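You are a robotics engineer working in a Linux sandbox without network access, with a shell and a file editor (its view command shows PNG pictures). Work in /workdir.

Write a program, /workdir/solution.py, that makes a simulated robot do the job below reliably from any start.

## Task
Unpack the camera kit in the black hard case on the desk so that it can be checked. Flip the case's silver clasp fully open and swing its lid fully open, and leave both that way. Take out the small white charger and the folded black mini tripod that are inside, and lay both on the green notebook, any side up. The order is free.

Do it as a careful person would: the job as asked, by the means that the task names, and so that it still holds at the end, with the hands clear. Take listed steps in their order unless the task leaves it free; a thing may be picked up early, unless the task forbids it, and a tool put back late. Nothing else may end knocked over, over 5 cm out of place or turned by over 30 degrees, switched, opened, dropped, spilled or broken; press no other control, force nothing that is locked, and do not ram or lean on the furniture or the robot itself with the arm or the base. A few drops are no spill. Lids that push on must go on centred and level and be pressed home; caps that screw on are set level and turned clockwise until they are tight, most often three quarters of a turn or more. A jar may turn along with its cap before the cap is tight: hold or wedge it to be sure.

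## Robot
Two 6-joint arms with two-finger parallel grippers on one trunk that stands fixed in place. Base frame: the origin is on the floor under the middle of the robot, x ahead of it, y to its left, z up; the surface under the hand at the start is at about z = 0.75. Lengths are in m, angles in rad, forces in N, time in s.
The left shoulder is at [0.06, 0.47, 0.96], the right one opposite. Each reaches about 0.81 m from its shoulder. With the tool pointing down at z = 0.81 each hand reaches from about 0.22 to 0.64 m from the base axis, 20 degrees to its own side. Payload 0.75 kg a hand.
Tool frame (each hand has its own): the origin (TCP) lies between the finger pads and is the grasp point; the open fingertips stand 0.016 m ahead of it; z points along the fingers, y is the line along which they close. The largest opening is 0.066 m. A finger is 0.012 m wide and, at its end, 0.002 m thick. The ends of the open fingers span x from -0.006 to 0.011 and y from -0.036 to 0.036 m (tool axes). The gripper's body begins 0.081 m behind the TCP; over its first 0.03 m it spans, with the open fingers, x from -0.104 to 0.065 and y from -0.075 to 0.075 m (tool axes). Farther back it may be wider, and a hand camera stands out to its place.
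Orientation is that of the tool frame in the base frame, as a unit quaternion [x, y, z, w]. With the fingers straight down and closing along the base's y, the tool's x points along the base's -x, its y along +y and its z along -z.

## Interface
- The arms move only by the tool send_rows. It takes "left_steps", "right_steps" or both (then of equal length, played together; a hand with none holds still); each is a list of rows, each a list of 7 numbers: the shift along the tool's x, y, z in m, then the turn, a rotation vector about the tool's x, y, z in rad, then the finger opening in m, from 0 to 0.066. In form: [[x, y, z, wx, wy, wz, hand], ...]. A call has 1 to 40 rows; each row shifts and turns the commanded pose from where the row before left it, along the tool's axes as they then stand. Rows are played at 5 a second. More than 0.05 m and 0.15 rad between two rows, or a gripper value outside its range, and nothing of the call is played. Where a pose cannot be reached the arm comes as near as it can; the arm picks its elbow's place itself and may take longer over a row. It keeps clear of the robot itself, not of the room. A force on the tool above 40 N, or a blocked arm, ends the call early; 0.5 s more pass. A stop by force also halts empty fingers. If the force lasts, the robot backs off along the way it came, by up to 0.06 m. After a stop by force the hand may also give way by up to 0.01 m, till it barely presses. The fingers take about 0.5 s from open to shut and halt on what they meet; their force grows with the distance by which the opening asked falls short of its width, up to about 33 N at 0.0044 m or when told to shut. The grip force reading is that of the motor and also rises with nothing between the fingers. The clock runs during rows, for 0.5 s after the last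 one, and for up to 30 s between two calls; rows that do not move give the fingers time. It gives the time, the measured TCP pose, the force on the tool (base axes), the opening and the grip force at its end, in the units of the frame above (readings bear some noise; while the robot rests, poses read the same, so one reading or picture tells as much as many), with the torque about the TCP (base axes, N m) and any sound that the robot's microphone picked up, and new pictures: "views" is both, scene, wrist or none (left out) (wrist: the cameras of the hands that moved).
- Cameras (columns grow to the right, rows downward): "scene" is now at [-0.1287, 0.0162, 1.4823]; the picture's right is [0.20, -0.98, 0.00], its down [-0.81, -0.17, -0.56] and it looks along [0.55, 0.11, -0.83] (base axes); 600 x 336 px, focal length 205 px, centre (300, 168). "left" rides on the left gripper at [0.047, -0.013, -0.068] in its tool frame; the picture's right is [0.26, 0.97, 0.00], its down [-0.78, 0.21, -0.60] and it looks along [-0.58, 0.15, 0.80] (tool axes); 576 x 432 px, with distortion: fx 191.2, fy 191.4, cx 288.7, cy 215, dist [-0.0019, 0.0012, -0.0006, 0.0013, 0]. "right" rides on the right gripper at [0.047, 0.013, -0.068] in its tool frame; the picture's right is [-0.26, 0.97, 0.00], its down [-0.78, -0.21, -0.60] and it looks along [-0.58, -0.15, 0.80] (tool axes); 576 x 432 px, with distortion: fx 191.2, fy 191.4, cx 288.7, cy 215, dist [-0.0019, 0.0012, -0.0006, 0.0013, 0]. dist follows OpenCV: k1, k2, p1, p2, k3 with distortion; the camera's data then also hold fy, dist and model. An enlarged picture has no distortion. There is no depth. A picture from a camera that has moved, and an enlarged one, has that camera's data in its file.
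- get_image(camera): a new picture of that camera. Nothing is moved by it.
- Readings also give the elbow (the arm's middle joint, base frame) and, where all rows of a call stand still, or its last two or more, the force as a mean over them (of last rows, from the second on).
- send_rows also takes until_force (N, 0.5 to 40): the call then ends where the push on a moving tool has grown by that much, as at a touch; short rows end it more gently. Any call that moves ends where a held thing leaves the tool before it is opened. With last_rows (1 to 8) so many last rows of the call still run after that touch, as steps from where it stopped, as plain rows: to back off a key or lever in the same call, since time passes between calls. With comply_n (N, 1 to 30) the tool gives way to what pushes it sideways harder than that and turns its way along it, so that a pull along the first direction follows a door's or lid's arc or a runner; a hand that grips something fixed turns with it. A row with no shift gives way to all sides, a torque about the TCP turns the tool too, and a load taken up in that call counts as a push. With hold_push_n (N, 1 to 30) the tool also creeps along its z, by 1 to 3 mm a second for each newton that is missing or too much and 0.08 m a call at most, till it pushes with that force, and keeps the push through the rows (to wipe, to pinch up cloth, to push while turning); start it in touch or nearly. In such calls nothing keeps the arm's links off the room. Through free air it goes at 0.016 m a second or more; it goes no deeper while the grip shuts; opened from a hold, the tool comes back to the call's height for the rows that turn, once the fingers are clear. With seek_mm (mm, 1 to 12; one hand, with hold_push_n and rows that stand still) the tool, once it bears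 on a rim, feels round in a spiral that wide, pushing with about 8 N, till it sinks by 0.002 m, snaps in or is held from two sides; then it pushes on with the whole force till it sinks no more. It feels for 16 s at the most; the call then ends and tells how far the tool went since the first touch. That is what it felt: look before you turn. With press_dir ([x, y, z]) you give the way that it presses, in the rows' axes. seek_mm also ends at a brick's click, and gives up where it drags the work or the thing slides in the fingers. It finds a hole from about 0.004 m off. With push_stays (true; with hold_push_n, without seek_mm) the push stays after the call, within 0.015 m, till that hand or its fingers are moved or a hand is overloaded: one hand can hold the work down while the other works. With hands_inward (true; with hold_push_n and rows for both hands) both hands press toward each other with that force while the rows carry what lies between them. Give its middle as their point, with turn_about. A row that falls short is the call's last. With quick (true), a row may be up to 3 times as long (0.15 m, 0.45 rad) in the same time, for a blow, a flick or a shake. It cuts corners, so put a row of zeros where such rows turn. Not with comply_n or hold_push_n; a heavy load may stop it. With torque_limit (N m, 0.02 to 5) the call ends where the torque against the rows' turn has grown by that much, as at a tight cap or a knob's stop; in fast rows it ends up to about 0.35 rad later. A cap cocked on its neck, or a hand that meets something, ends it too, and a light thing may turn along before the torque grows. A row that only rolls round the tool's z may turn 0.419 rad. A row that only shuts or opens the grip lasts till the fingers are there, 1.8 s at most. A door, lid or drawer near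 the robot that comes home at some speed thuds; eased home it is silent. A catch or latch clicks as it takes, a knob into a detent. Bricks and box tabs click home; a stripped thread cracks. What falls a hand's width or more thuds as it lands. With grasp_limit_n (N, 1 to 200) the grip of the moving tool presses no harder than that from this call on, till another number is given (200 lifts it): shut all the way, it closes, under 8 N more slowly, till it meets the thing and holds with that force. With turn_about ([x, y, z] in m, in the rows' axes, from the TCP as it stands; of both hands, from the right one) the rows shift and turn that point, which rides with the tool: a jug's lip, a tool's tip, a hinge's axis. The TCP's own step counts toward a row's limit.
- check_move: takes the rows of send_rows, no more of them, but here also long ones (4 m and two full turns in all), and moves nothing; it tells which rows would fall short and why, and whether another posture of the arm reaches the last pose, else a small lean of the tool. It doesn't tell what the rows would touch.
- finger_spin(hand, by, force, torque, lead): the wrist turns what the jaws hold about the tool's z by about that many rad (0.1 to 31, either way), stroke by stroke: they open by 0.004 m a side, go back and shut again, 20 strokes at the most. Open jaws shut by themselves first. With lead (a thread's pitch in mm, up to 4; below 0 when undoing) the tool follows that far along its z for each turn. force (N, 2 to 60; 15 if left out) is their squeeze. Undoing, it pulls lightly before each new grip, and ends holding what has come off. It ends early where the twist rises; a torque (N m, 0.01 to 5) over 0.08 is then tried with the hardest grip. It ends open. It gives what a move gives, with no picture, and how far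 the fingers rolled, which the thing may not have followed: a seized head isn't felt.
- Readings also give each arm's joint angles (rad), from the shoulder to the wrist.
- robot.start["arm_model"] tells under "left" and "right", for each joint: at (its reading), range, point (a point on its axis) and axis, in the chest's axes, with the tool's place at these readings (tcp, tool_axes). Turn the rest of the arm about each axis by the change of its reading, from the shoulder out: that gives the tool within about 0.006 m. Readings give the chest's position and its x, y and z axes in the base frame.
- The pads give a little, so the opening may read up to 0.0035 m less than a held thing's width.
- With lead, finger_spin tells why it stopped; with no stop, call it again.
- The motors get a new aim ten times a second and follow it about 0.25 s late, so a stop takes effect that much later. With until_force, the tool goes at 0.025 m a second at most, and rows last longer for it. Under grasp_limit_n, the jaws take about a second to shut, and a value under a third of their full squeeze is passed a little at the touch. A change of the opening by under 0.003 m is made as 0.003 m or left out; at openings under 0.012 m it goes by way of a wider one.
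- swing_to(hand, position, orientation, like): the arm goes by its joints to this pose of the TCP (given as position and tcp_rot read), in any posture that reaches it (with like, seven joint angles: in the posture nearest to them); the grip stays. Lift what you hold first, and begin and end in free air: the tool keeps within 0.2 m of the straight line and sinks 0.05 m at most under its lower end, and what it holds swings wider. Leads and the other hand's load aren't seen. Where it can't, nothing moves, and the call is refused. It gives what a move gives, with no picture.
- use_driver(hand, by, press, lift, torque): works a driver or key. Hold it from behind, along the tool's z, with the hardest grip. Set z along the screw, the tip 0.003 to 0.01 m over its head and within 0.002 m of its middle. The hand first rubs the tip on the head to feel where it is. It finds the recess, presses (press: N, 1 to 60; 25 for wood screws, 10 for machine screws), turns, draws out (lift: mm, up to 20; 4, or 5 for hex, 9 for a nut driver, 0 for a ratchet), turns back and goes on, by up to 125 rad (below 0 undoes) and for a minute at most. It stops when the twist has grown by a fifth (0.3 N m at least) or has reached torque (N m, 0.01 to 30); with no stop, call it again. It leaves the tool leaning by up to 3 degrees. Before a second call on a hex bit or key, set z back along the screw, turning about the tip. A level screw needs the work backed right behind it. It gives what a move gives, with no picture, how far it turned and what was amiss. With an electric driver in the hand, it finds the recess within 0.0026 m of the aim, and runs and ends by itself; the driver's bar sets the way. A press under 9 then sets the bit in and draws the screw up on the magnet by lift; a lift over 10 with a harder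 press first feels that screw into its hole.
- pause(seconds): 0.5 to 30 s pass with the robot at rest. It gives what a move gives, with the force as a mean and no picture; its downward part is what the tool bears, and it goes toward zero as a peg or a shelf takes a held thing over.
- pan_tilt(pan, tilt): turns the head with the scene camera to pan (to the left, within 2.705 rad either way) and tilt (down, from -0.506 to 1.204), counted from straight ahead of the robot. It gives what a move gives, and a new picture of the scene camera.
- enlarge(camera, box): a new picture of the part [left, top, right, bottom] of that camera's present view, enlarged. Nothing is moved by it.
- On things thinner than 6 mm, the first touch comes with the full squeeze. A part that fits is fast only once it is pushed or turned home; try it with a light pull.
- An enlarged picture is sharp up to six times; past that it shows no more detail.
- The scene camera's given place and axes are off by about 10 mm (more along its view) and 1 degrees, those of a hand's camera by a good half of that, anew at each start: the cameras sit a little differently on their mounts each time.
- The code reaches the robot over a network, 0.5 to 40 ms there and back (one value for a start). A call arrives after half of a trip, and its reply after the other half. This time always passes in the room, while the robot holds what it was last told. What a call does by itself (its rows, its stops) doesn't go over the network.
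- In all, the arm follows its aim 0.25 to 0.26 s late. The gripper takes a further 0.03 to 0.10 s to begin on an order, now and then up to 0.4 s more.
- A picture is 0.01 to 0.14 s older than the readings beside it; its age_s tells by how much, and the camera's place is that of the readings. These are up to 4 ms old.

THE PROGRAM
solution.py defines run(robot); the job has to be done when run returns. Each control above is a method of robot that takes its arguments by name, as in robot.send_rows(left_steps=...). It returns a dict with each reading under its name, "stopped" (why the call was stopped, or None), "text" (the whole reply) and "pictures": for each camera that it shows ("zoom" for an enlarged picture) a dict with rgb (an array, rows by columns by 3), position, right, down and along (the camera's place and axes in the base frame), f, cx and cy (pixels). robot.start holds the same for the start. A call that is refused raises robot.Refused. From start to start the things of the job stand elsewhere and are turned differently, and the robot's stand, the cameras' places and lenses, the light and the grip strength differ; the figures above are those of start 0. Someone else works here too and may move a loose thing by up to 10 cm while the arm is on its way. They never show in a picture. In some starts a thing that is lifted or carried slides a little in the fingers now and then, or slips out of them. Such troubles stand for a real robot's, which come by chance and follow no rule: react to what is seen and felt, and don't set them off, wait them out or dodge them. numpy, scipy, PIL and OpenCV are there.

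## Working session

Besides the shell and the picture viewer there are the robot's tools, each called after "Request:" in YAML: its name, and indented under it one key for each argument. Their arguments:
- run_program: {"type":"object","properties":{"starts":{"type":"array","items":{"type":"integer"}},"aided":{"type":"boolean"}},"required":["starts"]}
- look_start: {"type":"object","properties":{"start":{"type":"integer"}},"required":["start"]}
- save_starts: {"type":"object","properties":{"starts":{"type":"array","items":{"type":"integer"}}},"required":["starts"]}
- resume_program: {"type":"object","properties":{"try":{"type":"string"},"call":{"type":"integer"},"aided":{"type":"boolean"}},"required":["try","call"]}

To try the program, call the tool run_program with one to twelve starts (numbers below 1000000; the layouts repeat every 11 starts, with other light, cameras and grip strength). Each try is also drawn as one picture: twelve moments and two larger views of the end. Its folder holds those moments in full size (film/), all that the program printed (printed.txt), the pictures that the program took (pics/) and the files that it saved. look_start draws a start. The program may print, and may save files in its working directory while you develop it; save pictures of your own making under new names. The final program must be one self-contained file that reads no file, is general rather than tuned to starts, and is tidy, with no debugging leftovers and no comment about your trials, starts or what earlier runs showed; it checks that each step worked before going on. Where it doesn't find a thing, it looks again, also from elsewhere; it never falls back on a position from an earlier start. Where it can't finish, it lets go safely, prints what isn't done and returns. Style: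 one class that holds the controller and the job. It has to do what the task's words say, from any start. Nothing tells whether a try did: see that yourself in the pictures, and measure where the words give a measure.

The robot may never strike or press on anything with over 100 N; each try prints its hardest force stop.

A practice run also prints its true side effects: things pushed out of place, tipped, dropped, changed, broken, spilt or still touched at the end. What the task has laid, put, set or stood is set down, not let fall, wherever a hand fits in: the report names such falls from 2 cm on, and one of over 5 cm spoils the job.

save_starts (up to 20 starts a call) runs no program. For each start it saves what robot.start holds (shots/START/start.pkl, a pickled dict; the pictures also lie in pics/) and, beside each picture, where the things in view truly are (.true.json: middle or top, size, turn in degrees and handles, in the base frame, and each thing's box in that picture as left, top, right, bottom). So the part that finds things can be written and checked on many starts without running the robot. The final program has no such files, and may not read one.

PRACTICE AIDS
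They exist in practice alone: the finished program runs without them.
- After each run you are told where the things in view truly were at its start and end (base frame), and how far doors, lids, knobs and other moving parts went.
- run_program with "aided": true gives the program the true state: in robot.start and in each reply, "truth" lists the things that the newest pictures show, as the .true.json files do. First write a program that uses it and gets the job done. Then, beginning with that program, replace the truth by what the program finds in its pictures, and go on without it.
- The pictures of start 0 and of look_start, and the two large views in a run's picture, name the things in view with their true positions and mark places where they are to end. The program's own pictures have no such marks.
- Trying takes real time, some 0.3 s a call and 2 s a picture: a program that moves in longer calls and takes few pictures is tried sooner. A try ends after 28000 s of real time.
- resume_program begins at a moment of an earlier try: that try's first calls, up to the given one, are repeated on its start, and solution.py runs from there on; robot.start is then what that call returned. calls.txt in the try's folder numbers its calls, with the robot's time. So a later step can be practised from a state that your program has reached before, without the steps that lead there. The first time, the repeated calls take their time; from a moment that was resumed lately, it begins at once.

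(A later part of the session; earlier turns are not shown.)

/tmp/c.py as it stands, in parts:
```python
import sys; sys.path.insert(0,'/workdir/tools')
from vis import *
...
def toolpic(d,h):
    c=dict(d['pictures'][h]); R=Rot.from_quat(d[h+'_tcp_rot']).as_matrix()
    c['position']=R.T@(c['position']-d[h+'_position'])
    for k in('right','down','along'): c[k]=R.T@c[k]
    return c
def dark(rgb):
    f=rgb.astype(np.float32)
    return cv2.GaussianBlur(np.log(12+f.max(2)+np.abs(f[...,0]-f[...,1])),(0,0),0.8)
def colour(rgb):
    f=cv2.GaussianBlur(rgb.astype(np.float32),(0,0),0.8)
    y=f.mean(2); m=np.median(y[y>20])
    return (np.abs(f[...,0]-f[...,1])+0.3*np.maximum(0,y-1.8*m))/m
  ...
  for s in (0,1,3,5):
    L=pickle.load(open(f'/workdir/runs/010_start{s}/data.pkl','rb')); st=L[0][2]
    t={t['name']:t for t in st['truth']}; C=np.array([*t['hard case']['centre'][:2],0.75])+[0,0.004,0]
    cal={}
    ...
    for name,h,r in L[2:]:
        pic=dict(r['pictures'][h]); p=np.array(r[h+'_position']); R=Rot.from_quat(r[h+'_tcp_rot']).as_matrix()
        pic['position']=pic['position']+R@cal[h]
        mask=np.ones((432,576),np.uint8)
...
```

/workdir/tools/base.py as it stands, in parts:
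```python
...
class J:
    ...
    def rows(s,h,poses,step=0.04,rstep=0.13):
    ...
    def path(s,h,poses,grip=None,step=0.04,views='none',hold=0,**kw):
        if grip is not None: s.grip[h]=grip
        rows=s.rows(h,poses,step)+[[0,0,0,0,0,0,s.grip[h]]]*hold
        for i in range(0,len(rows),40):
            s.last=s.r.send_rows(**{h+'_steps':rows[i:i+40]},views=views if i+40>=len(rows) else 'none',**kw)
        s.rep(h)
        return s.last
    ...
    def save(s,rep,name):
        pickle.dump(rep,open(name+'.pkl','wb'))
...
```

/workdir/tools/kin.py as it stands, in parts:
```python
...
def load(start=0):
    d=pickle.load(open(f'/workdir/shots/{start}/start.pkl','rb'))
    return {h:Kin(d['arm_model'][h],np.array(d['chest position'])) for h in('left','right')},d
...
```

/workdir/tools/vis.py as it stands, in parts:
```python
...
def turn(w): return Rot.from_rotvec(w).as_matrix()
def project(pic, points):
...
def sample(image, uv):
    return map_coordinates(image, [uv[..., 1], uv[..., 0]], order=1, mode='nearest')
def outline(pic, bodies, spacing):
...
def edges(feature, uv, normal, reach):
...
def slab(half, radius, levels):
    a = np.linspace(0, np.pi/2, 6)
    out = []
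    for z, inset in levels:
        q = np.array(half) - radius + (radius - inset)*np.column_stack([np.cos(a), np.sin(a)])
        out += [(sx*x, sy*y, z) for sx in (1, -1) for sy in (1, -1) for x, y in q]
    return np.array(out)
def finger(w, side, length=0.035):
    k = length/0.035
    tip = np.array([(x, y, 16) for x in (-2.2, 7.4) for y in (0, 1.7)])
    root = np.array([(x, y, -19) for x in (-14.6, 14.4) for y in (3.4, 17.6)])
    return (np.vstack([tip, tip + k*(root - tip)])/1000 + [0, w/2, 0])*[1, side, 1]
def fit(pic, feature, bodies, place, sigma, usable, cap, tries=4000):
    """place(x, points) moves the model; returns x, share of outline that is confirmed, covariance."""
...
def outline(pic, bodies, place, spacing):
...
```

View /workdir/viz/m.png

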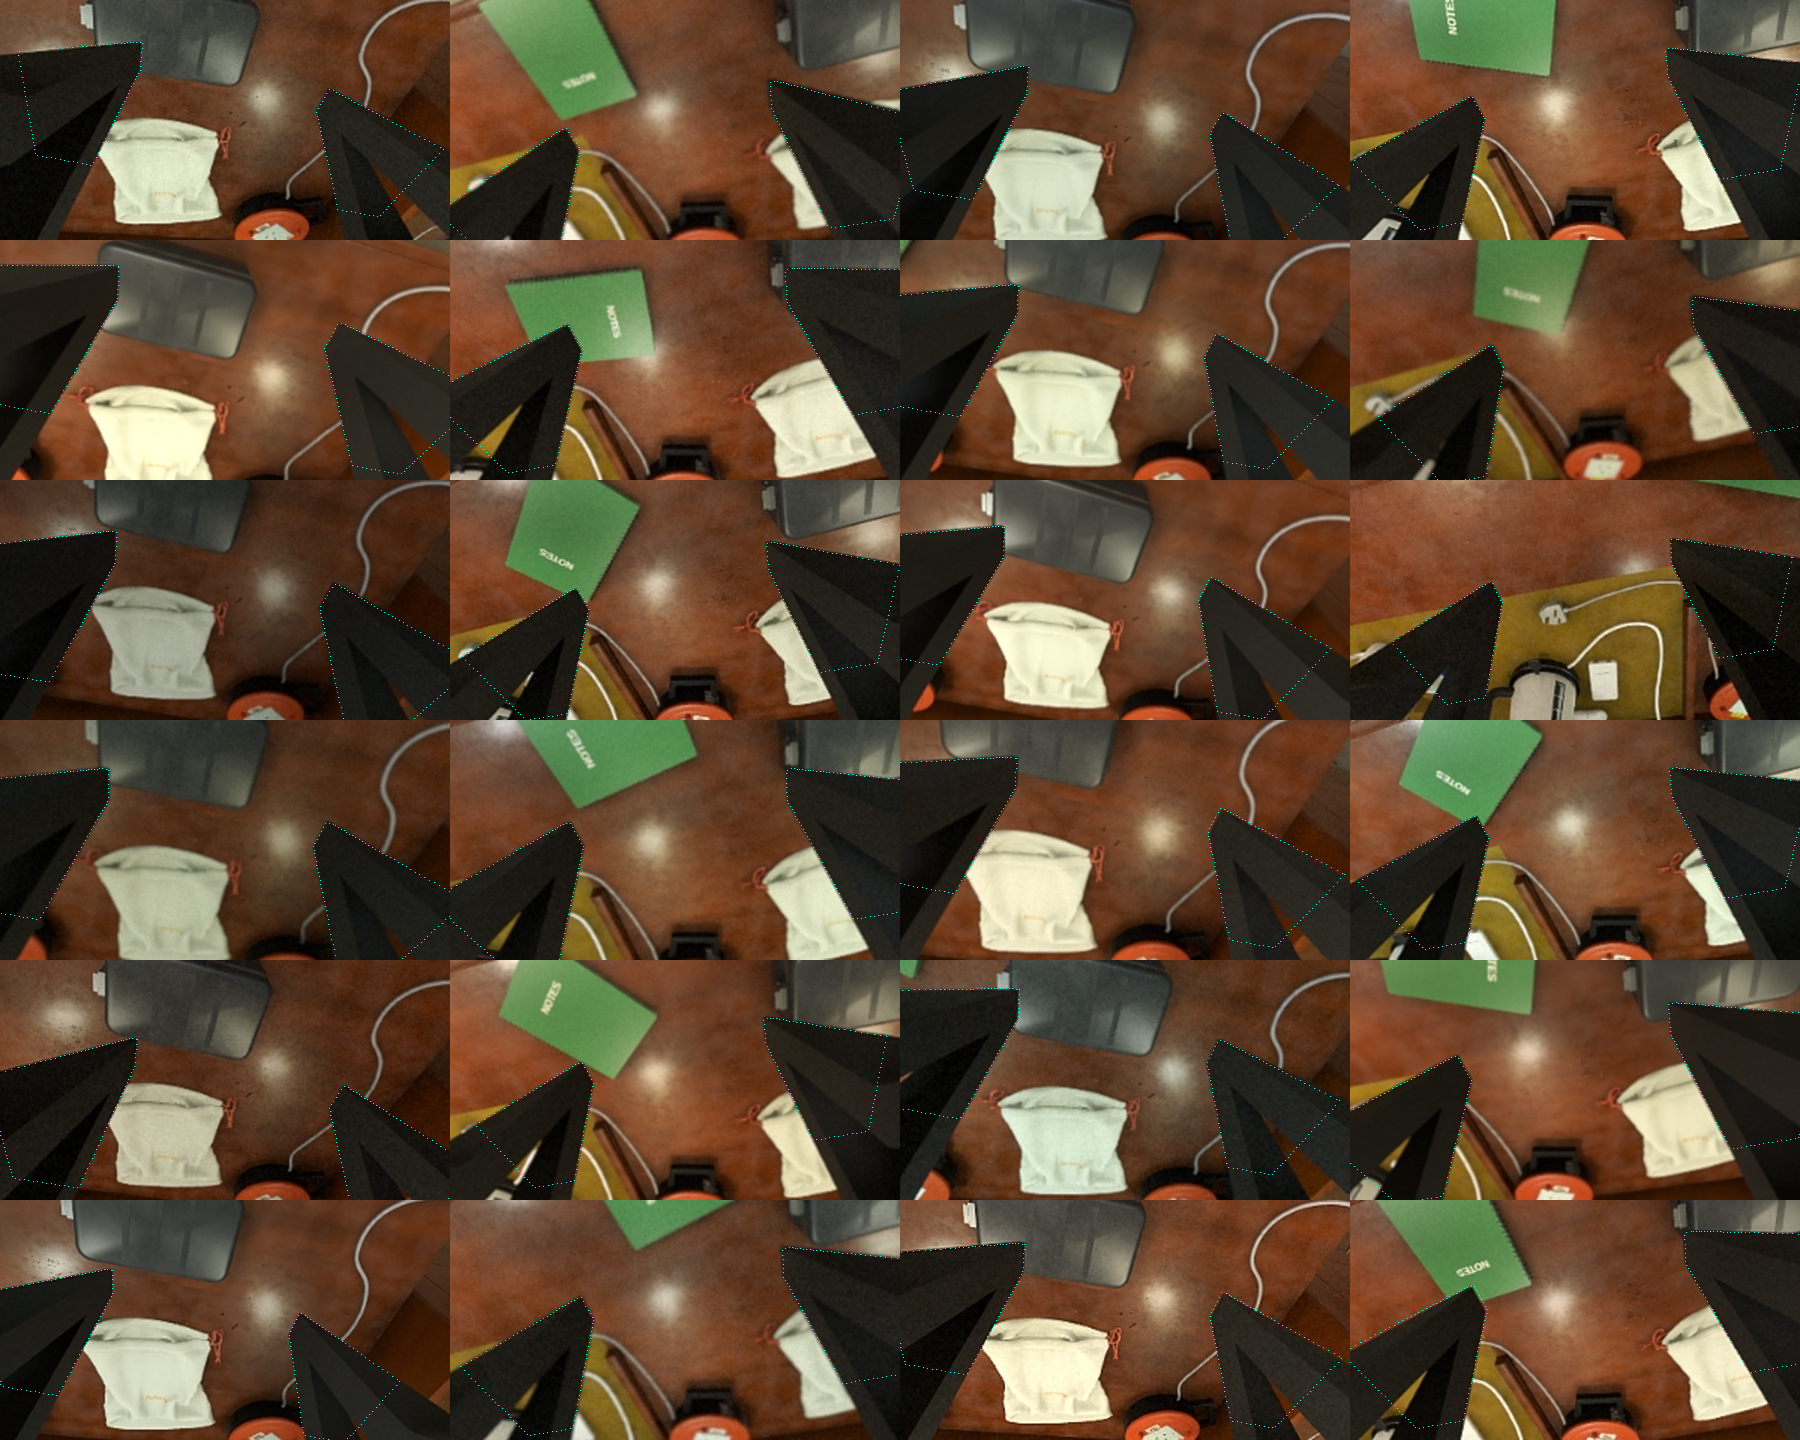

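```bash
cd /workdir; python - <<'E'
s=open('/tmp/c.py').read()
s=s.replace("""p=np.array(r[h+'_position']); R=Rot.from_quat(r[h+'_tcp_rot']).as_matrix()
        pic['position']""","""m=toolpic(st,h); R=Rot.from_matrix(np.column_stack([pic[k] for k in('right','down','along')])@np.array([m[k] for k in('right','down','along')])).as_matrix(); p=pic['position']-R@m['position']; r[h+'_opening']=0.0 if name in('R2','R3','R4') else 0.066
        pic['position']""")
open('/tmp/c.py','w').write(s)
E
python /tmp/c.py
```

```text
0 left [-0.339 -2.757 -6.042] 0.9597145 [0.284 0.193 0.848]
0 right [5.588 4.04  5.876] 0.7 [0.301 0.205 0.756]
0 L0 d [2.969 6.161 7.575] w [ 4.2 -1.5 -2.7] tool [-4.2 -1.5  2.6] q 0.91 128 sd [3.7 3.5 0.9] [1.1 1.3 0.3] 0.09s
0 L1 d [3.198 6.706 7.461] w [ 4.1 -1.6 -3.5] tool [-4.  -1.6  3.6] q 0.90 139 sd [1.5 2.5 0.6] [1.1 0.8 0.5] 0.10s
0 L2 d [4.744 6.794 7.716] w [ 4.4 -1.1 -3.6] tool [-4.4 -1.2  3.7] q 0.94 169 sd [0.5 1.6 0.2] [0.8 0.5 0.2] 0.09s
0 L3 d [4.76  6.398 7.643] w [ 4.1 -1.6 -3.3] tool [-1.5  4.1  3.4] q 0.89 132 sd [2.3 1.1 0.4] [0.5 1.3 0.3] 0.08s
0 L4 d [3.333 7.15  6.86 ] w [ 3.5 -1.1 -3.4] tool [-1.1  4.4  2. ] q 0.88 168 sd [1.8 1.  0.5] [0.5 1.  0.2] 0.08s
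0 L5 d [5.572 1.645 8.081] w [ 5.  -2.8 -2.8] tool [-2.7  3.8  4.4] q 0.87 116 sd [2.2 2.7 0.8] [0.8 1.3 0.4] 0.08s
0 L6 d [ 6.787  3.439 12.117] w [ 4.2 -3.6 -2.4] tool [-2.  -3.6  4.4] q 0.90 137 sd [1.3 2.  0.5] [0.7 0.6 0.6] 0.08s
0 L7 d [ 3.314 -4.356 16.763] w [ 3.1 -5.7 -1.9] tool [ 0.4 -5.7  3.6] q 0.88 114 sd [2.1 3.1 1.4] [0.6 0.7 1.1] 0.08s
0 L8 d [3.031 5.394 7.634] w [ 4.4 -1.4 -2.7] tool [-4.4 -1.4  2.6] q 0.92 130 sd [3.6 3.5 0.9] [1.1 1.3 0.3] 0.08s
0 R0 d [-0.257 -1.916  6.31 ] w [ 1.5  0.7 -1.8] tool [-1.5 -0.3  1.9] q 0.84 98 sd [2.3 2.9 2.2] [0.7 0.9 0.5] 0.07s
0 R1 d [-1.397 -1.772  7.349] w [ 1.5  0.7 -2.2] tool [-1.5 -0.5  2.3] q 0.86 135 sd [0.8 1.5 1.8] [0.6 0.6 0.2] 0.10s
0 R2 d [-0.723  2.453  9.013] w [ 0.8  1.4 -2.1] tool [-0.9  0.1  2.5] q 0.82 136 sd [0.5 3.1 1.5] [0.6 0.6 0.2] 0.08s
0 R3 d [-1.723 -0.24   7.833] w [ 0.7  2.2 -1.2] tool [-0.7  0.1  2.5] q 0.85 96 sd [1.  2.7 2. ] [0.6 0.6 0.3] 0.09s
0 R4 d [-1.8   -0.221  7.528] w [ 1.1  2.1 -0.9] tool [-1.1  0.3  2.3] q 0.77 112 sd [0.6 1.5 1. ] [0.3 0.4 0.4] 0.24s
0 R5 d [-2.201 -2.061  3.536] w [ 1.8  2.2 -1.2] tool [-1.8  0.1  2.4] q 0.78 108 sd [0.9 1.3 3.6] [0.9 0.5 0.4] 0.15s
0 R6 d [-0.296 -1.8    5.523] w [ 1.6  1.  -2. ] tool [-1.6 -0.1  2.3] q 0.85 104 sd [2.3 2.8 2.5] [0.8 0.9 0.5] 0.13s
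1 left [ 4.22  -1.015  0.965] 0.98869085 [0.251 0.159 0.646]
1 right [-0.176  2.467 -3.443] 1.0 [0.225 0.168 0.636]
1 L0 d [-1.004  4.224  9.271] w [ 1.9  2.2 -0.1] tool [-1.9  2.2  0.2] q 0.91 147 sd [3.7 3.  0.9] [0.9 1.3 0.3] 0.09s
1 L1 d [-0.157  6.009  9.363] w [ 1.5  2.3 -0.2] tool [-1.5  2.3  0.2] q 0.88 163 sd [1.2 1.8 0.4] [0.7 0.7 0.2] 0.08s
1 L2 d [0.41  6.31  9.124] w [1.7 2.4 0. ] tool [-1.7  2.4 -0. ] q 0.90 189 sd [0.5 1.5 0.2] [0.7 0.5 0.1] 0.10s
1 L3 d [-0.057  7.785  9.161] w [ 1.8  0.9 -0.1] tool [0.9 1.8 0.1] q 0.87 150 sd [2.4 0.9 0.5] [0.5 1.4 0.3] 0.08s
1 L4 d [ 0.657  6.857 12.386] w [ 1.1  1.6 -0.8] tool [1.6 1.3 0.3] q 0.85 172 sd [2.  0.9 0.4] [0.5 1.1 0.2] 0.08s
1 L5 d [ 1.425 10.416  5.978] w [ 2.4 -0.4  0.9] tool [-0.4  2.5 -0. ] q 0.86 134 sd [2.9 1.  0.8] [0.5 1.8 0.3] 0.08s
1 L6 d [3.508 7.917 7.558] w [ 3.2 -0.5  2.8] tool [-4.3 -0.4 -0.5] q 0.82 150 sd [1.3 1.8 0.5] [0.6 0.6 0.6] 0.08s
1 L7 d [ 6.588  6.772 11.259] w [ 1.9 -2.6  3.8] tool [-4.3 -2.6 -0.1] q 0.84 127 sd [0.9 2.8 0.9] [0.4 0.4 1.3] 0.08s
1 L8 d [-0.649  3.653  9.126] w [ 2.1  2.3 -0.1] tool [-2.1  2.2  0.1] q 0.92 150 sd [3.6 3.  0.8] [0.9 1.3 0.3] 0.09s
1 R0 d [ 0.679 -4.782  6.778] w [0.5 0.2 1.6] tool [-0.5  1.  -1.3] q 0.85 92 sd [2.4 3.2 2.4] [0.8 1.  0.5] 0.06s
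1 R1 d [-0.402 -4.695  7.617] w [ 0.7 -0.3  1.3] tool [-0.7  0.4 -1.2] q 0.79 124 sd [0.9 1.5 1.7] [0.5 0.6 0.2] 0.07s
1 R2 d [ 1.008 -2.249  8.296] w [0.4 1.3 1.3] tool [-0.4  1.8 -0.5] q 0.80 112 sd [0.9 2.3 2.1] [0.7 0.7 0.4] 0.07s
1 R3 d [-1.141  0.374  3.112] w [ 2.2 -0.2  0.8] tool [-2.2  0.6 -0.6] q 0.70 86 sd [1.1 4.6 3.8] [0.9 0.7 0.4] 0.06s
1 R4 d [-1.255 -0.208  8.312] w [ 1.6 -0.3  0.4] tool [-1.6  0.2 -0.5] q 0.73 100 sd [0.8 5.1 2.1] [0.6 0.4 0.5] 0.07s
1 R5 d [-0.912 -3.25   4.43 ] w [ 2.1 -0.4  0.8] tool [-2.1  0.5 -0.7] q 0.71 103 sd [0.9 1.3 3.4] [0.8 0.6 0.4] 0.06s
1 R6 d [ 0.711 -4.75   6.933] w [0.5 0.2 1.7] tool [-0.5  1.  -1.4] q 0.82 91 sd [2.3 3.3 2.3] [0.8 0.9 0.5] 0.06s
3 left [ 0.521  2.985 -1.696] 0.99427634 [0.215 0.153 0.593]
3 right [ 2.888 -4.62   0.153] 1.0 [0.235 0.158 0.6  ]
3 L0 d [-1.127 -0.338  9.933] w [-0.3  2.   0.7] tool [ 0.3  2.  -0.7] q 0.94 145 sd [3.8 3.1 0.9] [0.9 1.3 0.3] 0.09s
3 L1 d [-1.688  0.002 10.703] w [-0.6  1.6  0.9] tool [ 0.6  1.6 -0.9] q 0.91 150 sd [1.3 2.3 0.4] [1.  0.7 0.3] 0.08s
3 L2 d [-1.359  0.578 10.714] w [-0.6  1.9  1.1] tool [ 0.6  1.9 -1.1] q 0.92 179 sd [0.5 1.3 0.2] [0.6 0.5 0.1] 0.09s
3 L3 d [-3.707  1.719 10.99 ] w [-0.7  0.1  1. ] tool [ 0.1 -0.7 -1. ] q 0.87 129 sd [3.3 1.7 0.6] [0.7 1.9 0.3] 0.07s
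3 L4 d [-3.188  1.223 12.709] w [-1.1  0.3  0.6] tool [ 0.3 -1.2 -0.2] q 0.85 137 sd [2.6 1.3 0.4] [0.6 1.4 0.3] 0.08s
3 L5 d [-2.433 -1.489  7.456] w [0.3 0.3 1.8] tool [ 0.3  1.  -1.6] q 0.87 122 sd [2.7 2.7 1. ] [0.8 1.6 0.5] 0.07s
3 L6 d [-2.535  1.904  8.031] w [0.7 0.6 2.6] tool [-2.1  0.6 -1.7] q 0.81 130 sd [1.4 2.2 0.6] [0.8 0.6 0.6] 0.07s
3 L7 d [-2.117  3.963  6.927] w [ 0.2 -0.6  3.7] tool [-3.4 -0.5 -1.5] q 0.88 120 sd [1.1 2.4 1. ] [0.4 0.5 1. ] 0.07s
3 L8 d [-1.103  0.069 10.246] w [-0.4  2.1  0.7] tool [ 0.4  2.1 -0.7] q 0.94 143 sd [3.9 3.3 1. ] [1.  1.4 0.3] 0.08s
3 R0 d [-1.699 -0.324  4.476] w [ 1.3 -1.1 -1. ] tool [-1.3 -1.4  0.3] q 0.77 86 sd [3.  2.8 2.7] [0.8 1.2 0.5] 0.06s
3 R1 d [-1.662  3.453  4.713] w [ 2.  -2.4  1. ] tool [-2.  -1.5 -2.1] q 0.73 138 sd [1.2 1.4 1.5] [0.5 0.6 0.4] 0.07s
3 R2 d [-0.475  2.298  3.948] w [ 2.6 -2.3  2. ] tool [-2.6 -1.  -2.9] q 0.74 144 sd [0.6 3.9 2. ] [0.8 0.5 0.2] 0.07s
3 R3 d [-8.995 -0.73  -2.256] w [-3.2  0.2  2.5] tool [ 3.2  2.2 -1.1] q 0.67 86 sd [1.1 5.5 2.7] [0.7 0.8 0.5] 0.06s
3 R4 d [-3.958 -0.07  -0.651] w [-3.5 -0.   3.6] tool [ 3.5  3.1 -1.8] q 0.61 78 sd [5.3 6.  1.5] [0.4 0.7 1.4] 0.06s
3 R5 d [-9.15   0.93  -3.012] w [-3.2  0.3  3. ] tool [ 3.2  2.7 -1.2] q 0.60 106 sd [1.2 1.6 2.9] [0.7 0.7 0.7] 0.07s
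3 R6 d [-2.376 -1.014  4.286] w [ 1.5 -1.7 -0.7] tool [-1.5 -1.8 -0.2] q 0.80 92 sd [2.7 2.9 2.4] [0.8 1.1 0.6] 0.06s
5 left [-0.405  6.83   1.645] 0.99861336 [0.223 0.153 0.593]
5 right [ 6.591 -0.564 -8.692] 0.9995142 [0.316 0.213 0.847]
5 L0 d [ 1.745 -3.605  8.201] w [-0.7 -1.2  2. ] tool [ 0.7 -1.2 -2. ] q 0.94 135 sd [3.8 3.4 1. ] [1.  1.3 0.3] 0.09s
5 L1 d [-1.665 -3.706  8.894] w [-1.  -2.2  1.6] tool [ 1.  -2.2 -1.6] q 0.87 155 sd [1.4 2.1 0.4] [0.9 0.8 0.3] 0.09s
5 L2 d [-2.274 -4.549  9.329] w [-0.7 -2.4  1.5] tool [ 0.7 -2.4 -1.5] q 0.93 183 sd [0.4 1.3 0.3] [0.6 0.4 0.1] 0.10s
5 L3 d [-0.418 -2.796  9.561] w [-0.9 -1.3  1.5] tool [-1.3 -0.8 -1.5] q 0.93 131 sd [2.3 2.2 0.5] [0.6 1.3 0.3] 0.08s
5 L4 d [-0.316 -0.796  6.704] w [ 0.2 -1.   2.1] tool [-1.  -0.6 -2.1] q 0.83 141 sd [2.9 1.1 0.5] [0.4 1.7 0.2] 0.09s
5 L5 d [-1.788 -5.685 11.172] w [-1.9 -1.   0.6] tool [-1.  -1.6 -1.2] q 0.94 127 sd [2.6 2.3 0.8] [0.6 1.4 0.3] 0.08s
5 L6 d [-6.557 -5.707 11.652] w [-3.8 -1.  -0.3] tool [ 3.3 -1.  -1.9] q 0.75 132 sd [1.7 2.3 0.7] [0.8 0.7 0.6] 0.08s
5 L7 d [-13.449  -9.871   5.743] w [-2.6 -0.7 -1.8] tool [ 2.8 -0.6 -1.6] q 0.80 122 sd [1.2 3.  1.2] [0.4 0.5 1.2] 0.07s
5 L8 d [ 1.343 -3.987  8.635] w [-0.7 -1.2  1.9] tool [ 0.7 -1.2 -1.9] q 0.94 135 sd [3.6 3.3 0.9] [1.  1.2 0.3] 0.08s
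5 R0 d [-0.459 -3.808  6.876] w [ 1.9 -0.6  2.2] tool [-1.9  0.6 -2.2] q 0.86 113 sd [2.5 3.2 3.2] [0.9 1.  0.3] 0.06s
5 R1 d [-2.275 -2.626  7.328] w [ 2.3 -1.7  2.4] tool [-2.3 -0.2 -3. ] q 0.82 123 sd [0.9 1.8 3.5] [1.  0.6 0.2] 0.07s
5 R2 d [-1.734 -0.051  7.748] w [ 2.4 -0.9  2.4] tool [-2.4  0.4 -2.6] q 0.75 131 sd [0.6 3.8 3.6] [1.2 0.8 0.2] 0.07s
5 R3 d [-1.426 -2.149  5.247] w [ 2.9 -2.1  1.4] tool [-2.9  0.2 -2.6] q 0.81 82 sd [1.1 3.8 4.2] [1.  0.6 0.4] 0.06s
5 R4 d [-1.747 -0.117  6.057] w [ 3.1 -2.2  1.4] tool [-3.1  0.1 -2.6] q 0.72 92 sd [0.7 5.8 4.3] [1.1 0.4 0.5] 0.06s
5 R5 d [-1.726 -2.532  4.958] w [ 3.  -2.3  1.3] tool [-3.  -0.  -2.7] q 0.78 98 sd [1.1 1.8 4.4] [1.1 0.6 0.5] 0.07s
5 R6 d [-0.545 -4.126  6.416] w [ 2.1 -0.4  2.2] tool [-2.1  0.7 -2.2] q 0.85 114 sd [2.3 2.9 3.1] [0.9 1.  0.3] 0.07s
```

View /workdir/viz/m.png

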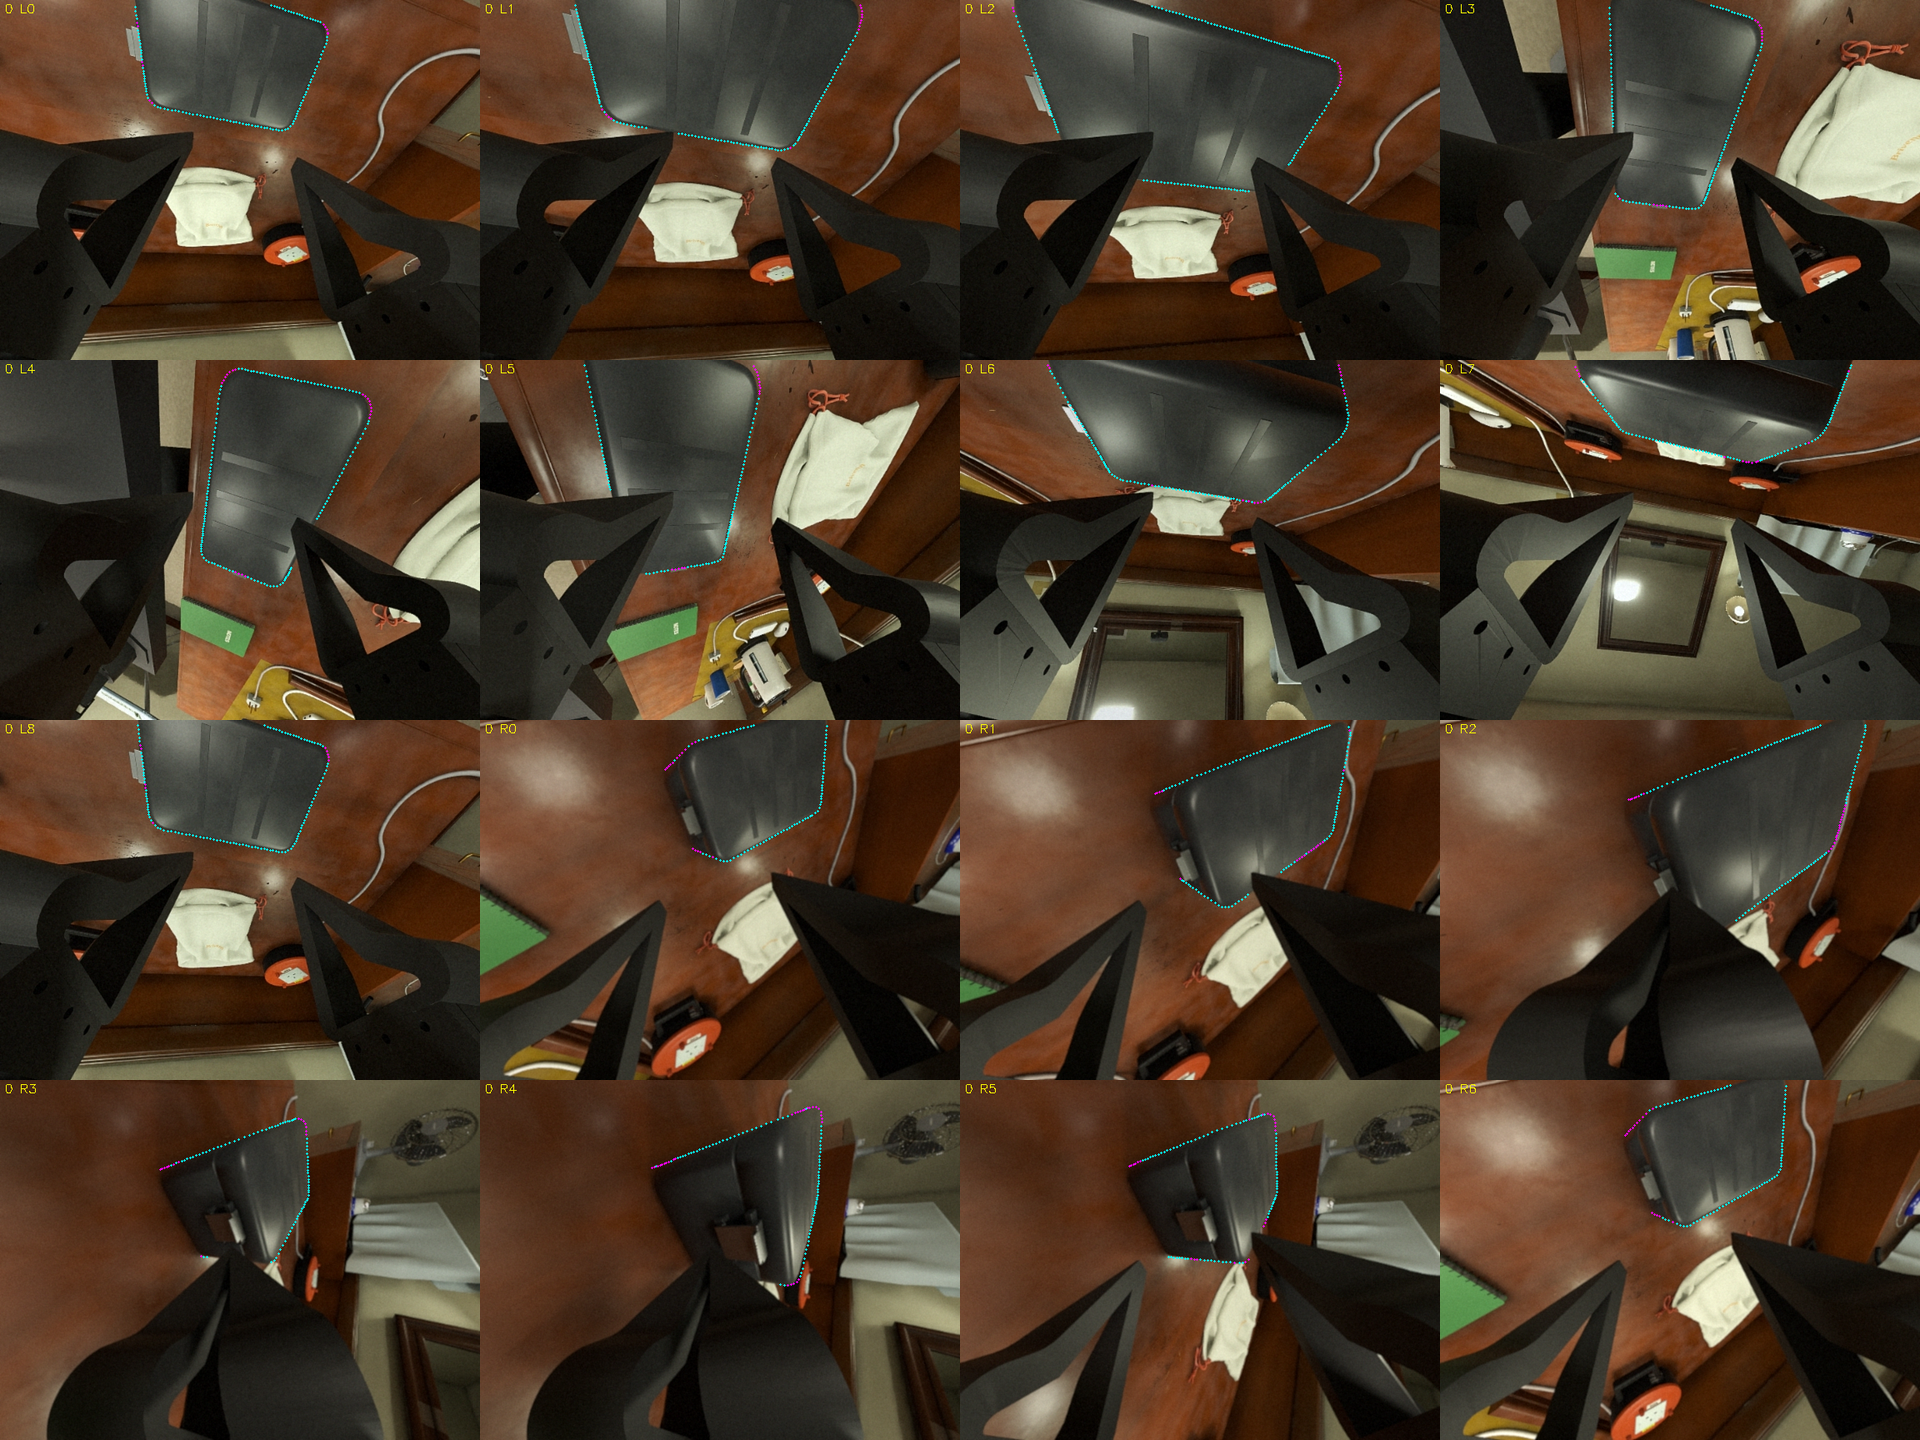

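```bash
cd /workdir; cat > /tmp/d.py <<'E'
import sys; sys.path.insert(0,'/workdir/tools'); sys.path.insert(0,'/tmp')
from c import *
from scipy.optimize import least_squares
def case2(v):
    hx,hy,r,top,e,ez,tap=v
    return slab((hx,hy),r,[(0.0,0.002+tap),(0.002,tap),(0.079,0)]+[(top-ez+ez*np.sin(t),e-e*np.cos(t)) for t in a])
items=[]
for s in (0,1,3,5):
    L=pickle.load(open(f'/workdir/runs/010_start{s}/data.pkl','rb')); st=L[0][2]
    t={t['name']:t for t in st['truth']}; C=np.array([*t['hard case']['centre'][:2],0.75])+[0,0.004,0]
    cal={}
    for h in('left','right'):
        c=toolpic(st,h)
        cal[h]=fit(c,dark(c['rgb']),[finger(st[h+'_opening'],k) for k in(1,-1)],lambda x,p:p-x,np.full(3,0.004),lambda p,uv:p[:,2]>-0.015,0.3)[0]
    for name,h,r in L[2:]:
        if name in('L8','R6'): continue
        pic=dict(r['pictures'][h]); m=toolpic(st,h); R=Rot.from_matrix(np.column_stack([pic[k] for k in('right','down','along')])@np.array([m[k] for k in('right','down','along')])).as_matrix(); p=pic['position']-R@m['position']; w=0.0 if name in('R2','R3','R4') else 0.066
        pic['position']=pic['position']+R@cal[h]
        mask=np.ones((432,576),np.uint8)
        for k in(1,-1): cv2.fillConvexPoly(mask,cv2.convexHull(project(pic,finger(w,k,0.06)@R.T+p).astype(np.int32)),0)
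        mask[[0,-1]]=0; mask[:,[0,-1]]=0; mask=cv2.erode(mask,np.ones((11,11)))
        items.append(dict(s=s,name=name,pic=pic,p=p,C=C,mask=mask,F=colour(pic['rgb'])))
    pic=L[1][2]['pictures']['zoom']; mask=np.ones(pic['rgb'].shape[:2],np.uint8)
    items.append(dict(s=s,name='Z',pic=pic,p=C+[0,0,0.06],C=C,mask=mask,F=colour(pic['rgb'])))
v=np.array([0.0575,0.095,0.018,0.119,0.016,0.016,0.0])
def place(it,x,P): return (P+it['C']-it['p']-x[:3])@turn(x[3:])+it['p']
def sig(it): return np.r_[[0.006]*3,[0.05]*3] if it['name']!='Z' else np.r_[[0.012]*3,[0.012]*3]
for it in items:
    it['x']=fit(it['pic'],it['F'],[case2(v)],lambda x,P:place(it,x,P),sig(it),lambda P,uv:(sample(it['mask'],uv)>0)&(P[:,2]>0.005),0.12)[0]
for rnd in range(6):
    n=len(items); rows=[];rhs=[]
    B=case2(v); dB=[(case2(v+1e-4*e)-B)/1e-4 for e in np.eye(7)]
    med=[]
    for i,it in enumerate(items):
        pic,x=it['pic'],it['x']
        aug=np.hstack([B]+dB)
        P,N=outline(pic,[aug],lambda q:place(it,x,q[:,:3]),4)
        uv=project(pic,place(it,x,P[:,:3])); k=(sample(it['mask'],uv)>0)&(P[:,2]>0.005); P,N,uv=P[k],N[k],uv[k]
        off,g=edges(it['F'],uv,N,3 if it['name']!='Z' else 4); w=np.sqrt(np.clip(g/0.12,0,1))/(1+(off/1.0)**2)
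        A=np.zeros((len(P),7+6*n))
        for j in range(7): A[:,j]=((project(pic,place(it,x,P[:,:3]+1e-4*P[:,3+3*j:6+3*j]))-uv)*N).sum(1)/1e-4
        for j in range(6): A[:,7+6*i+j]=((project(pic,place(it,x+1e-4*np.eye(6)[j],P[:,:3]))-uv)*N).sum(1)/1e-4
        rows.append(A*w[:,None]/1.5); rhs.append(off*w/1.5); med+=list(np.abs(off))
        A=np.zeros((6,7+6*n)); A[:,7+6*i:13+6*i]=np.diag(1/sig(it)/2); rows.append(A); rhs.append(-x/sig(it)/2)
        if it['name'] in('L1','L2','R1','R2','R4','R5'):
            sg=np.r_[[0.0005]*3,[0.004]*3]; A=np.zeros((6,7+6*n)); A[:,7+6*i:13+6*i]=np.diag(1/sg); A[:,1+6*i:7+6*i]=-np.diag(1/sg); rows.append(A); rhs.append(-(x-items[i-1]['x'])/sg)
    A=np.zeros((7,7+6*n)); A[:,:7]=np.eye(7)/0.01; A[3,3]=1/0.001; rows.append(A); rhs.append(np.r_[0,0,0,(0.119-v[3])/0.001,0,0,0])
    A=np.vstack(rows); b=np.concatenate(rhs); d=np.linalg.lstsq(A,b,rcond=None)[0]
    v=v+d[:7]
    for i,it in enumerate(items): it['x']=it['x']+d[7+6*i:13+6*i]
    print(v*1000,np.median(med),np.sqrt(np.diag(np.linalg.inv(A.T@A)))[:7]*1000)
for it in items: print(it['s'],it['name'],(it['x'][:3]*1000).round(1),np.degrees(it['x'][3:]).round(1))
E
python /tmp/d.py
```

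```text
[ 57.668  95.221  19.056 116.348  11.408  11.967  -0.117] 0.2698075920343399 [0.189 0.298 0.221 0.857 0.794 0.631 0.253]
[ 57.399  94.866  19.172 116.019   9.154   9.589   0.074] 0.22365809231996536 [0.185 0.291 0.179 0.856 0.724 0.612 0.233]
[ 57.254  94.676  19.157 115.856   8.068   8.47    0.274] 0.20114244520664215 [0.179 0.284 0.175 0.855 0.652 0.532 0.229]
[ 57.181  94.571  19.139 115.792   7.523   7.982   0.392] 0.1848529651761055 [0.176 0.282 0.173 0.854 0.626 0.507 0.231]
[ 57.138  94.508  19.119 115.756   7.243   7.706   0.499] 0.18128953874111176 [0.175 0.281 0.172 0.854 0.621 0.497 0.235]
[ 57.109  94.459  19.104 115.754   7.148   7.557   0.611] 0.18211130797863007 [0.175 0.281 0.172 0.853 0.618 0.497 0.237]
0 L0 [4.2 6.2 6.6] [ 4.1 -1.  -3. ]
0 L1 [4.3 6.4 6.6] [ 4.3 -1.  -3.3]
0 L2 [4.9 6.7 6.8] [ 4.4 -1.1 -3.6]
0 L3 [5.3 5.9 6.8] [ 4.3 -1.2 -3.3]
0 L4 [3.2 6.8 6. ] [ 3.7 -1.1 -3.4]
0 L5 [6.9 3.6 8.2] [ 4.8 -1.9 -3.1]
0 L6 [ 9.   1.9 11.3] [ 4.7 -3.  -2.8]
0 L7 [ 7.  -5.2 17.2] [ 3.5 -4.6 -2.5]
0 R0 [-0.4  2.2  8. ] [ 0.4  1.  -2.2]
0 R1 [-0.5  2.2  8. ] [ 0.4  1.1 -2.2]
0 R2 [-0.5  2.3  8.1] [ 0.5  1.2 -2.1]
0 R3 [-1.3  2.5  7. ] [ 0.3  2.1 -1.2]
0 R4 [-1.5  2.5  6.9] [ 0.4  2.1 -1.1]
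0 R5 [-1.6  2.5  6.8] [ 0.3  2.1 -1.1]
0 Z [-2.2  2.4  3.8] [-0.   0.2  0.6]
1 L0 [0.6 6.  8.4] [ 1.4  2.7 -0.1]
1 L1 [0.6 6.2 8.4] [ 1.5  2.7 -0.1]
1 L2 [0.9 6.4 8.3] [ 1.6  2.6 -0. ]
1 L3 [2.2 7.6 8.5] [1.8 2.2 0. ]
1 L4 [ 1.8  6.8 11.5] [ 1.1  2.2 -0.7]
1 L5 [4.5 9.1 6. ] [2.6 1.4 0.9]
1 L6 [ 7.5 10.5  6.7] [2.4 0.8 1.6]
1 L7 [12.2  9.8 11.7] [ 1.5 -1.2  2.4]
1 R0 [ 0.6 -0.7  8.4] [-0.5  0.2  1.5]
1 R1 [ 0.6 -0.7  8.5] [-0.4  0.2  1.5]
1 R2 [ 0.7 -0.6  8.6] [-0.3  0.3  1.5]
1 R3 [ 0.2  0.9 10.1] [ 0.1 -0.4  1.2]
1 R4 [ 0.2  1.  10.2] [ 0.2 -0.4  1.2]
1 R5 [ 0.2  0.9 10.1] [ 0.1 -0.4  1.2]
1 Z [12.3 -5.4 15. ] [0.9 0.3 1.2]
3 L0 [-1.2  0.3  9.6] [-0.6  2.   0.8]
3 L1 [-1.1  0.2  9.8] [-0.7  2.   1. ]
3 L2 [-1.1  0.5  9.9] [-0.6  2.   1.1]
3 L3 [-1.  -0.3 10.3] [-0.4  1.6  1.1]
3 L4 [-1.4  0.3 11.8] [-1.   1.3  0.7]
3 L5 [-0.8  0.7  7.7] [-0.   1.3  1.6]
3 L6 [1.5 5.1 7.5] [-0.4  1.9  1.7]
3 L7 [3.2 6.8 7.5] [-0.2  0.8  2.6]
3 R0 [-7.   7.7  7.4] [-0.2 -3.7 -0.6]
3 R1 [-7.4  8.   7.7] [ 0.2 -3.5 -0.4]
3 R2 [-7.7  8.2  7.7] [ 0.3 -3.3 -0.2]
3 R3 [-8.9  5.6 -2.8] [-3.8 -0.1  2.4]
3 R4 [-9.2  5.6 -2.8] [-3.8 -0.1  2.6]
3 R5 [-9.4  5.7 -3. ] [-4.  -0.1  2.7]
3 Z [ 0.7 13.  14. ] [-0.   0.6  0.5]
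5 L0 [-1.9 -4.8  8.1] [-0.4 -2.5  1.8]
5 L1 [-1.9 -4.8  8.1] [-0.4 -2.4  1.7]
5 L2 [-1.9 -5.1  8.3] [-0.5 -2.4  1.5]
5 L3 [-2.  -3.5  8.7] [-0.6 -2.2  1.6]
5 L4 [-2.3 -2.3  6.1] [ 0.5 -2.2  2. ]
5 L5 [-2.9 -6.3 10.1] [-1.8 -1.7  0.6]
5 L6 [-5.  -9.1 10.5] [-2.7 -0.9 -0.3]
5 L7 [-8.5 -9.   6.4] [-2.8  0.6 -2. ]
5 R0 [-1.5  1.9 10.6] [ 0.4 -1.3  2.5]
5 R1 [-1.5  2.1 10.8] [ 0.6 -1.3  2.5]
5 R2 [-1.4  2.3 10.9] [ 0.8 -1.3  2.5]
5 R3 [-1.1  3.3 10.9] [ 0.9 -2.4  1.5]
5 R4 [-1.2  3.3 11. ] [ 0.9 -2.4  1.6]
5 R5 [-1.1  3.3 11. ] [ 0.9 -2.4  1.5]
5 Z [-3.  17.9 12.6] [-0.2 -0.4  1. ]
```

```bash
cd /workdir; cat >> /tmp/d.py <<'E'
pickle.dump((items,v),open('/tmp/items.pkl','wb'))
E
python /tmp/d.py >/dev/null; cat > /tmp/e.py <<'E'
import sys; sys.path.insert(0,'/workdir/tools'); sys.path.insert(0,'/tmp')
from c import *
items,v=pickle.load(open('/tmp/items.pkl','rb'))
def place(it,x,P): return (P+it['C']-it['p']-x[:3])@turn(x[3:])+it['p']
W=Image.new('RGB',(1800,1500))
for k,it in enumerate([it for it in items if it['name'] in('R5','Z') and it['s'] in(1,5)]):
    pic=it['pic']; c=project(pic,place(it,it['x'],np.array([0,-0.06 if it['name']=='R5' else 0,0.06])))
    sc=3.4 if it['name']=='R5' else 2.4; w,h=900/sc,750/sc
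    M=np.array([[sc,0,-sc*(c[0]-w/2)],[0,sc,-sc*(c[1]-h/2)]])
    im=cv2.warpAffine((255*(pic['rgb']/255)**0.6).astype(np.uint8),M,(900,750),flags=cv2.INTER_CUBIC)
    for z,col in((0,(255,255,0)),(0.079,(0,255,255)),(0.1158-0.0075,(0,255,0))):
        P=slab(v[:2],v[2],[(z,0)]); P=P[cv2.convexHull(P[:,:2].astype(np.float32),returnPoints=False)[:,0]]
        P=np.vstack([np.linspace(a,b,max(2,int(np.linalg.norm(a-b)/0.004))) for a,b in zip(P,np.roll(P,-1,0))])
        P=P[(P[:,1]<-0.08)|((P[:,0]<-0.045)&(it['name']=='Z'))]
        for u in project(pic,place(it,it['x'],P)): cv2.circle(im,tuple((M@np.r_[u,1]).round().astype(int).tolist()),1,col,-1)
    W.paste(Image.fromarray(im),(k%2*900,k//2*750))
W.save('/workdir/viz/m.png')
E
python /tmp/e.py
```

```text
(no output)
```

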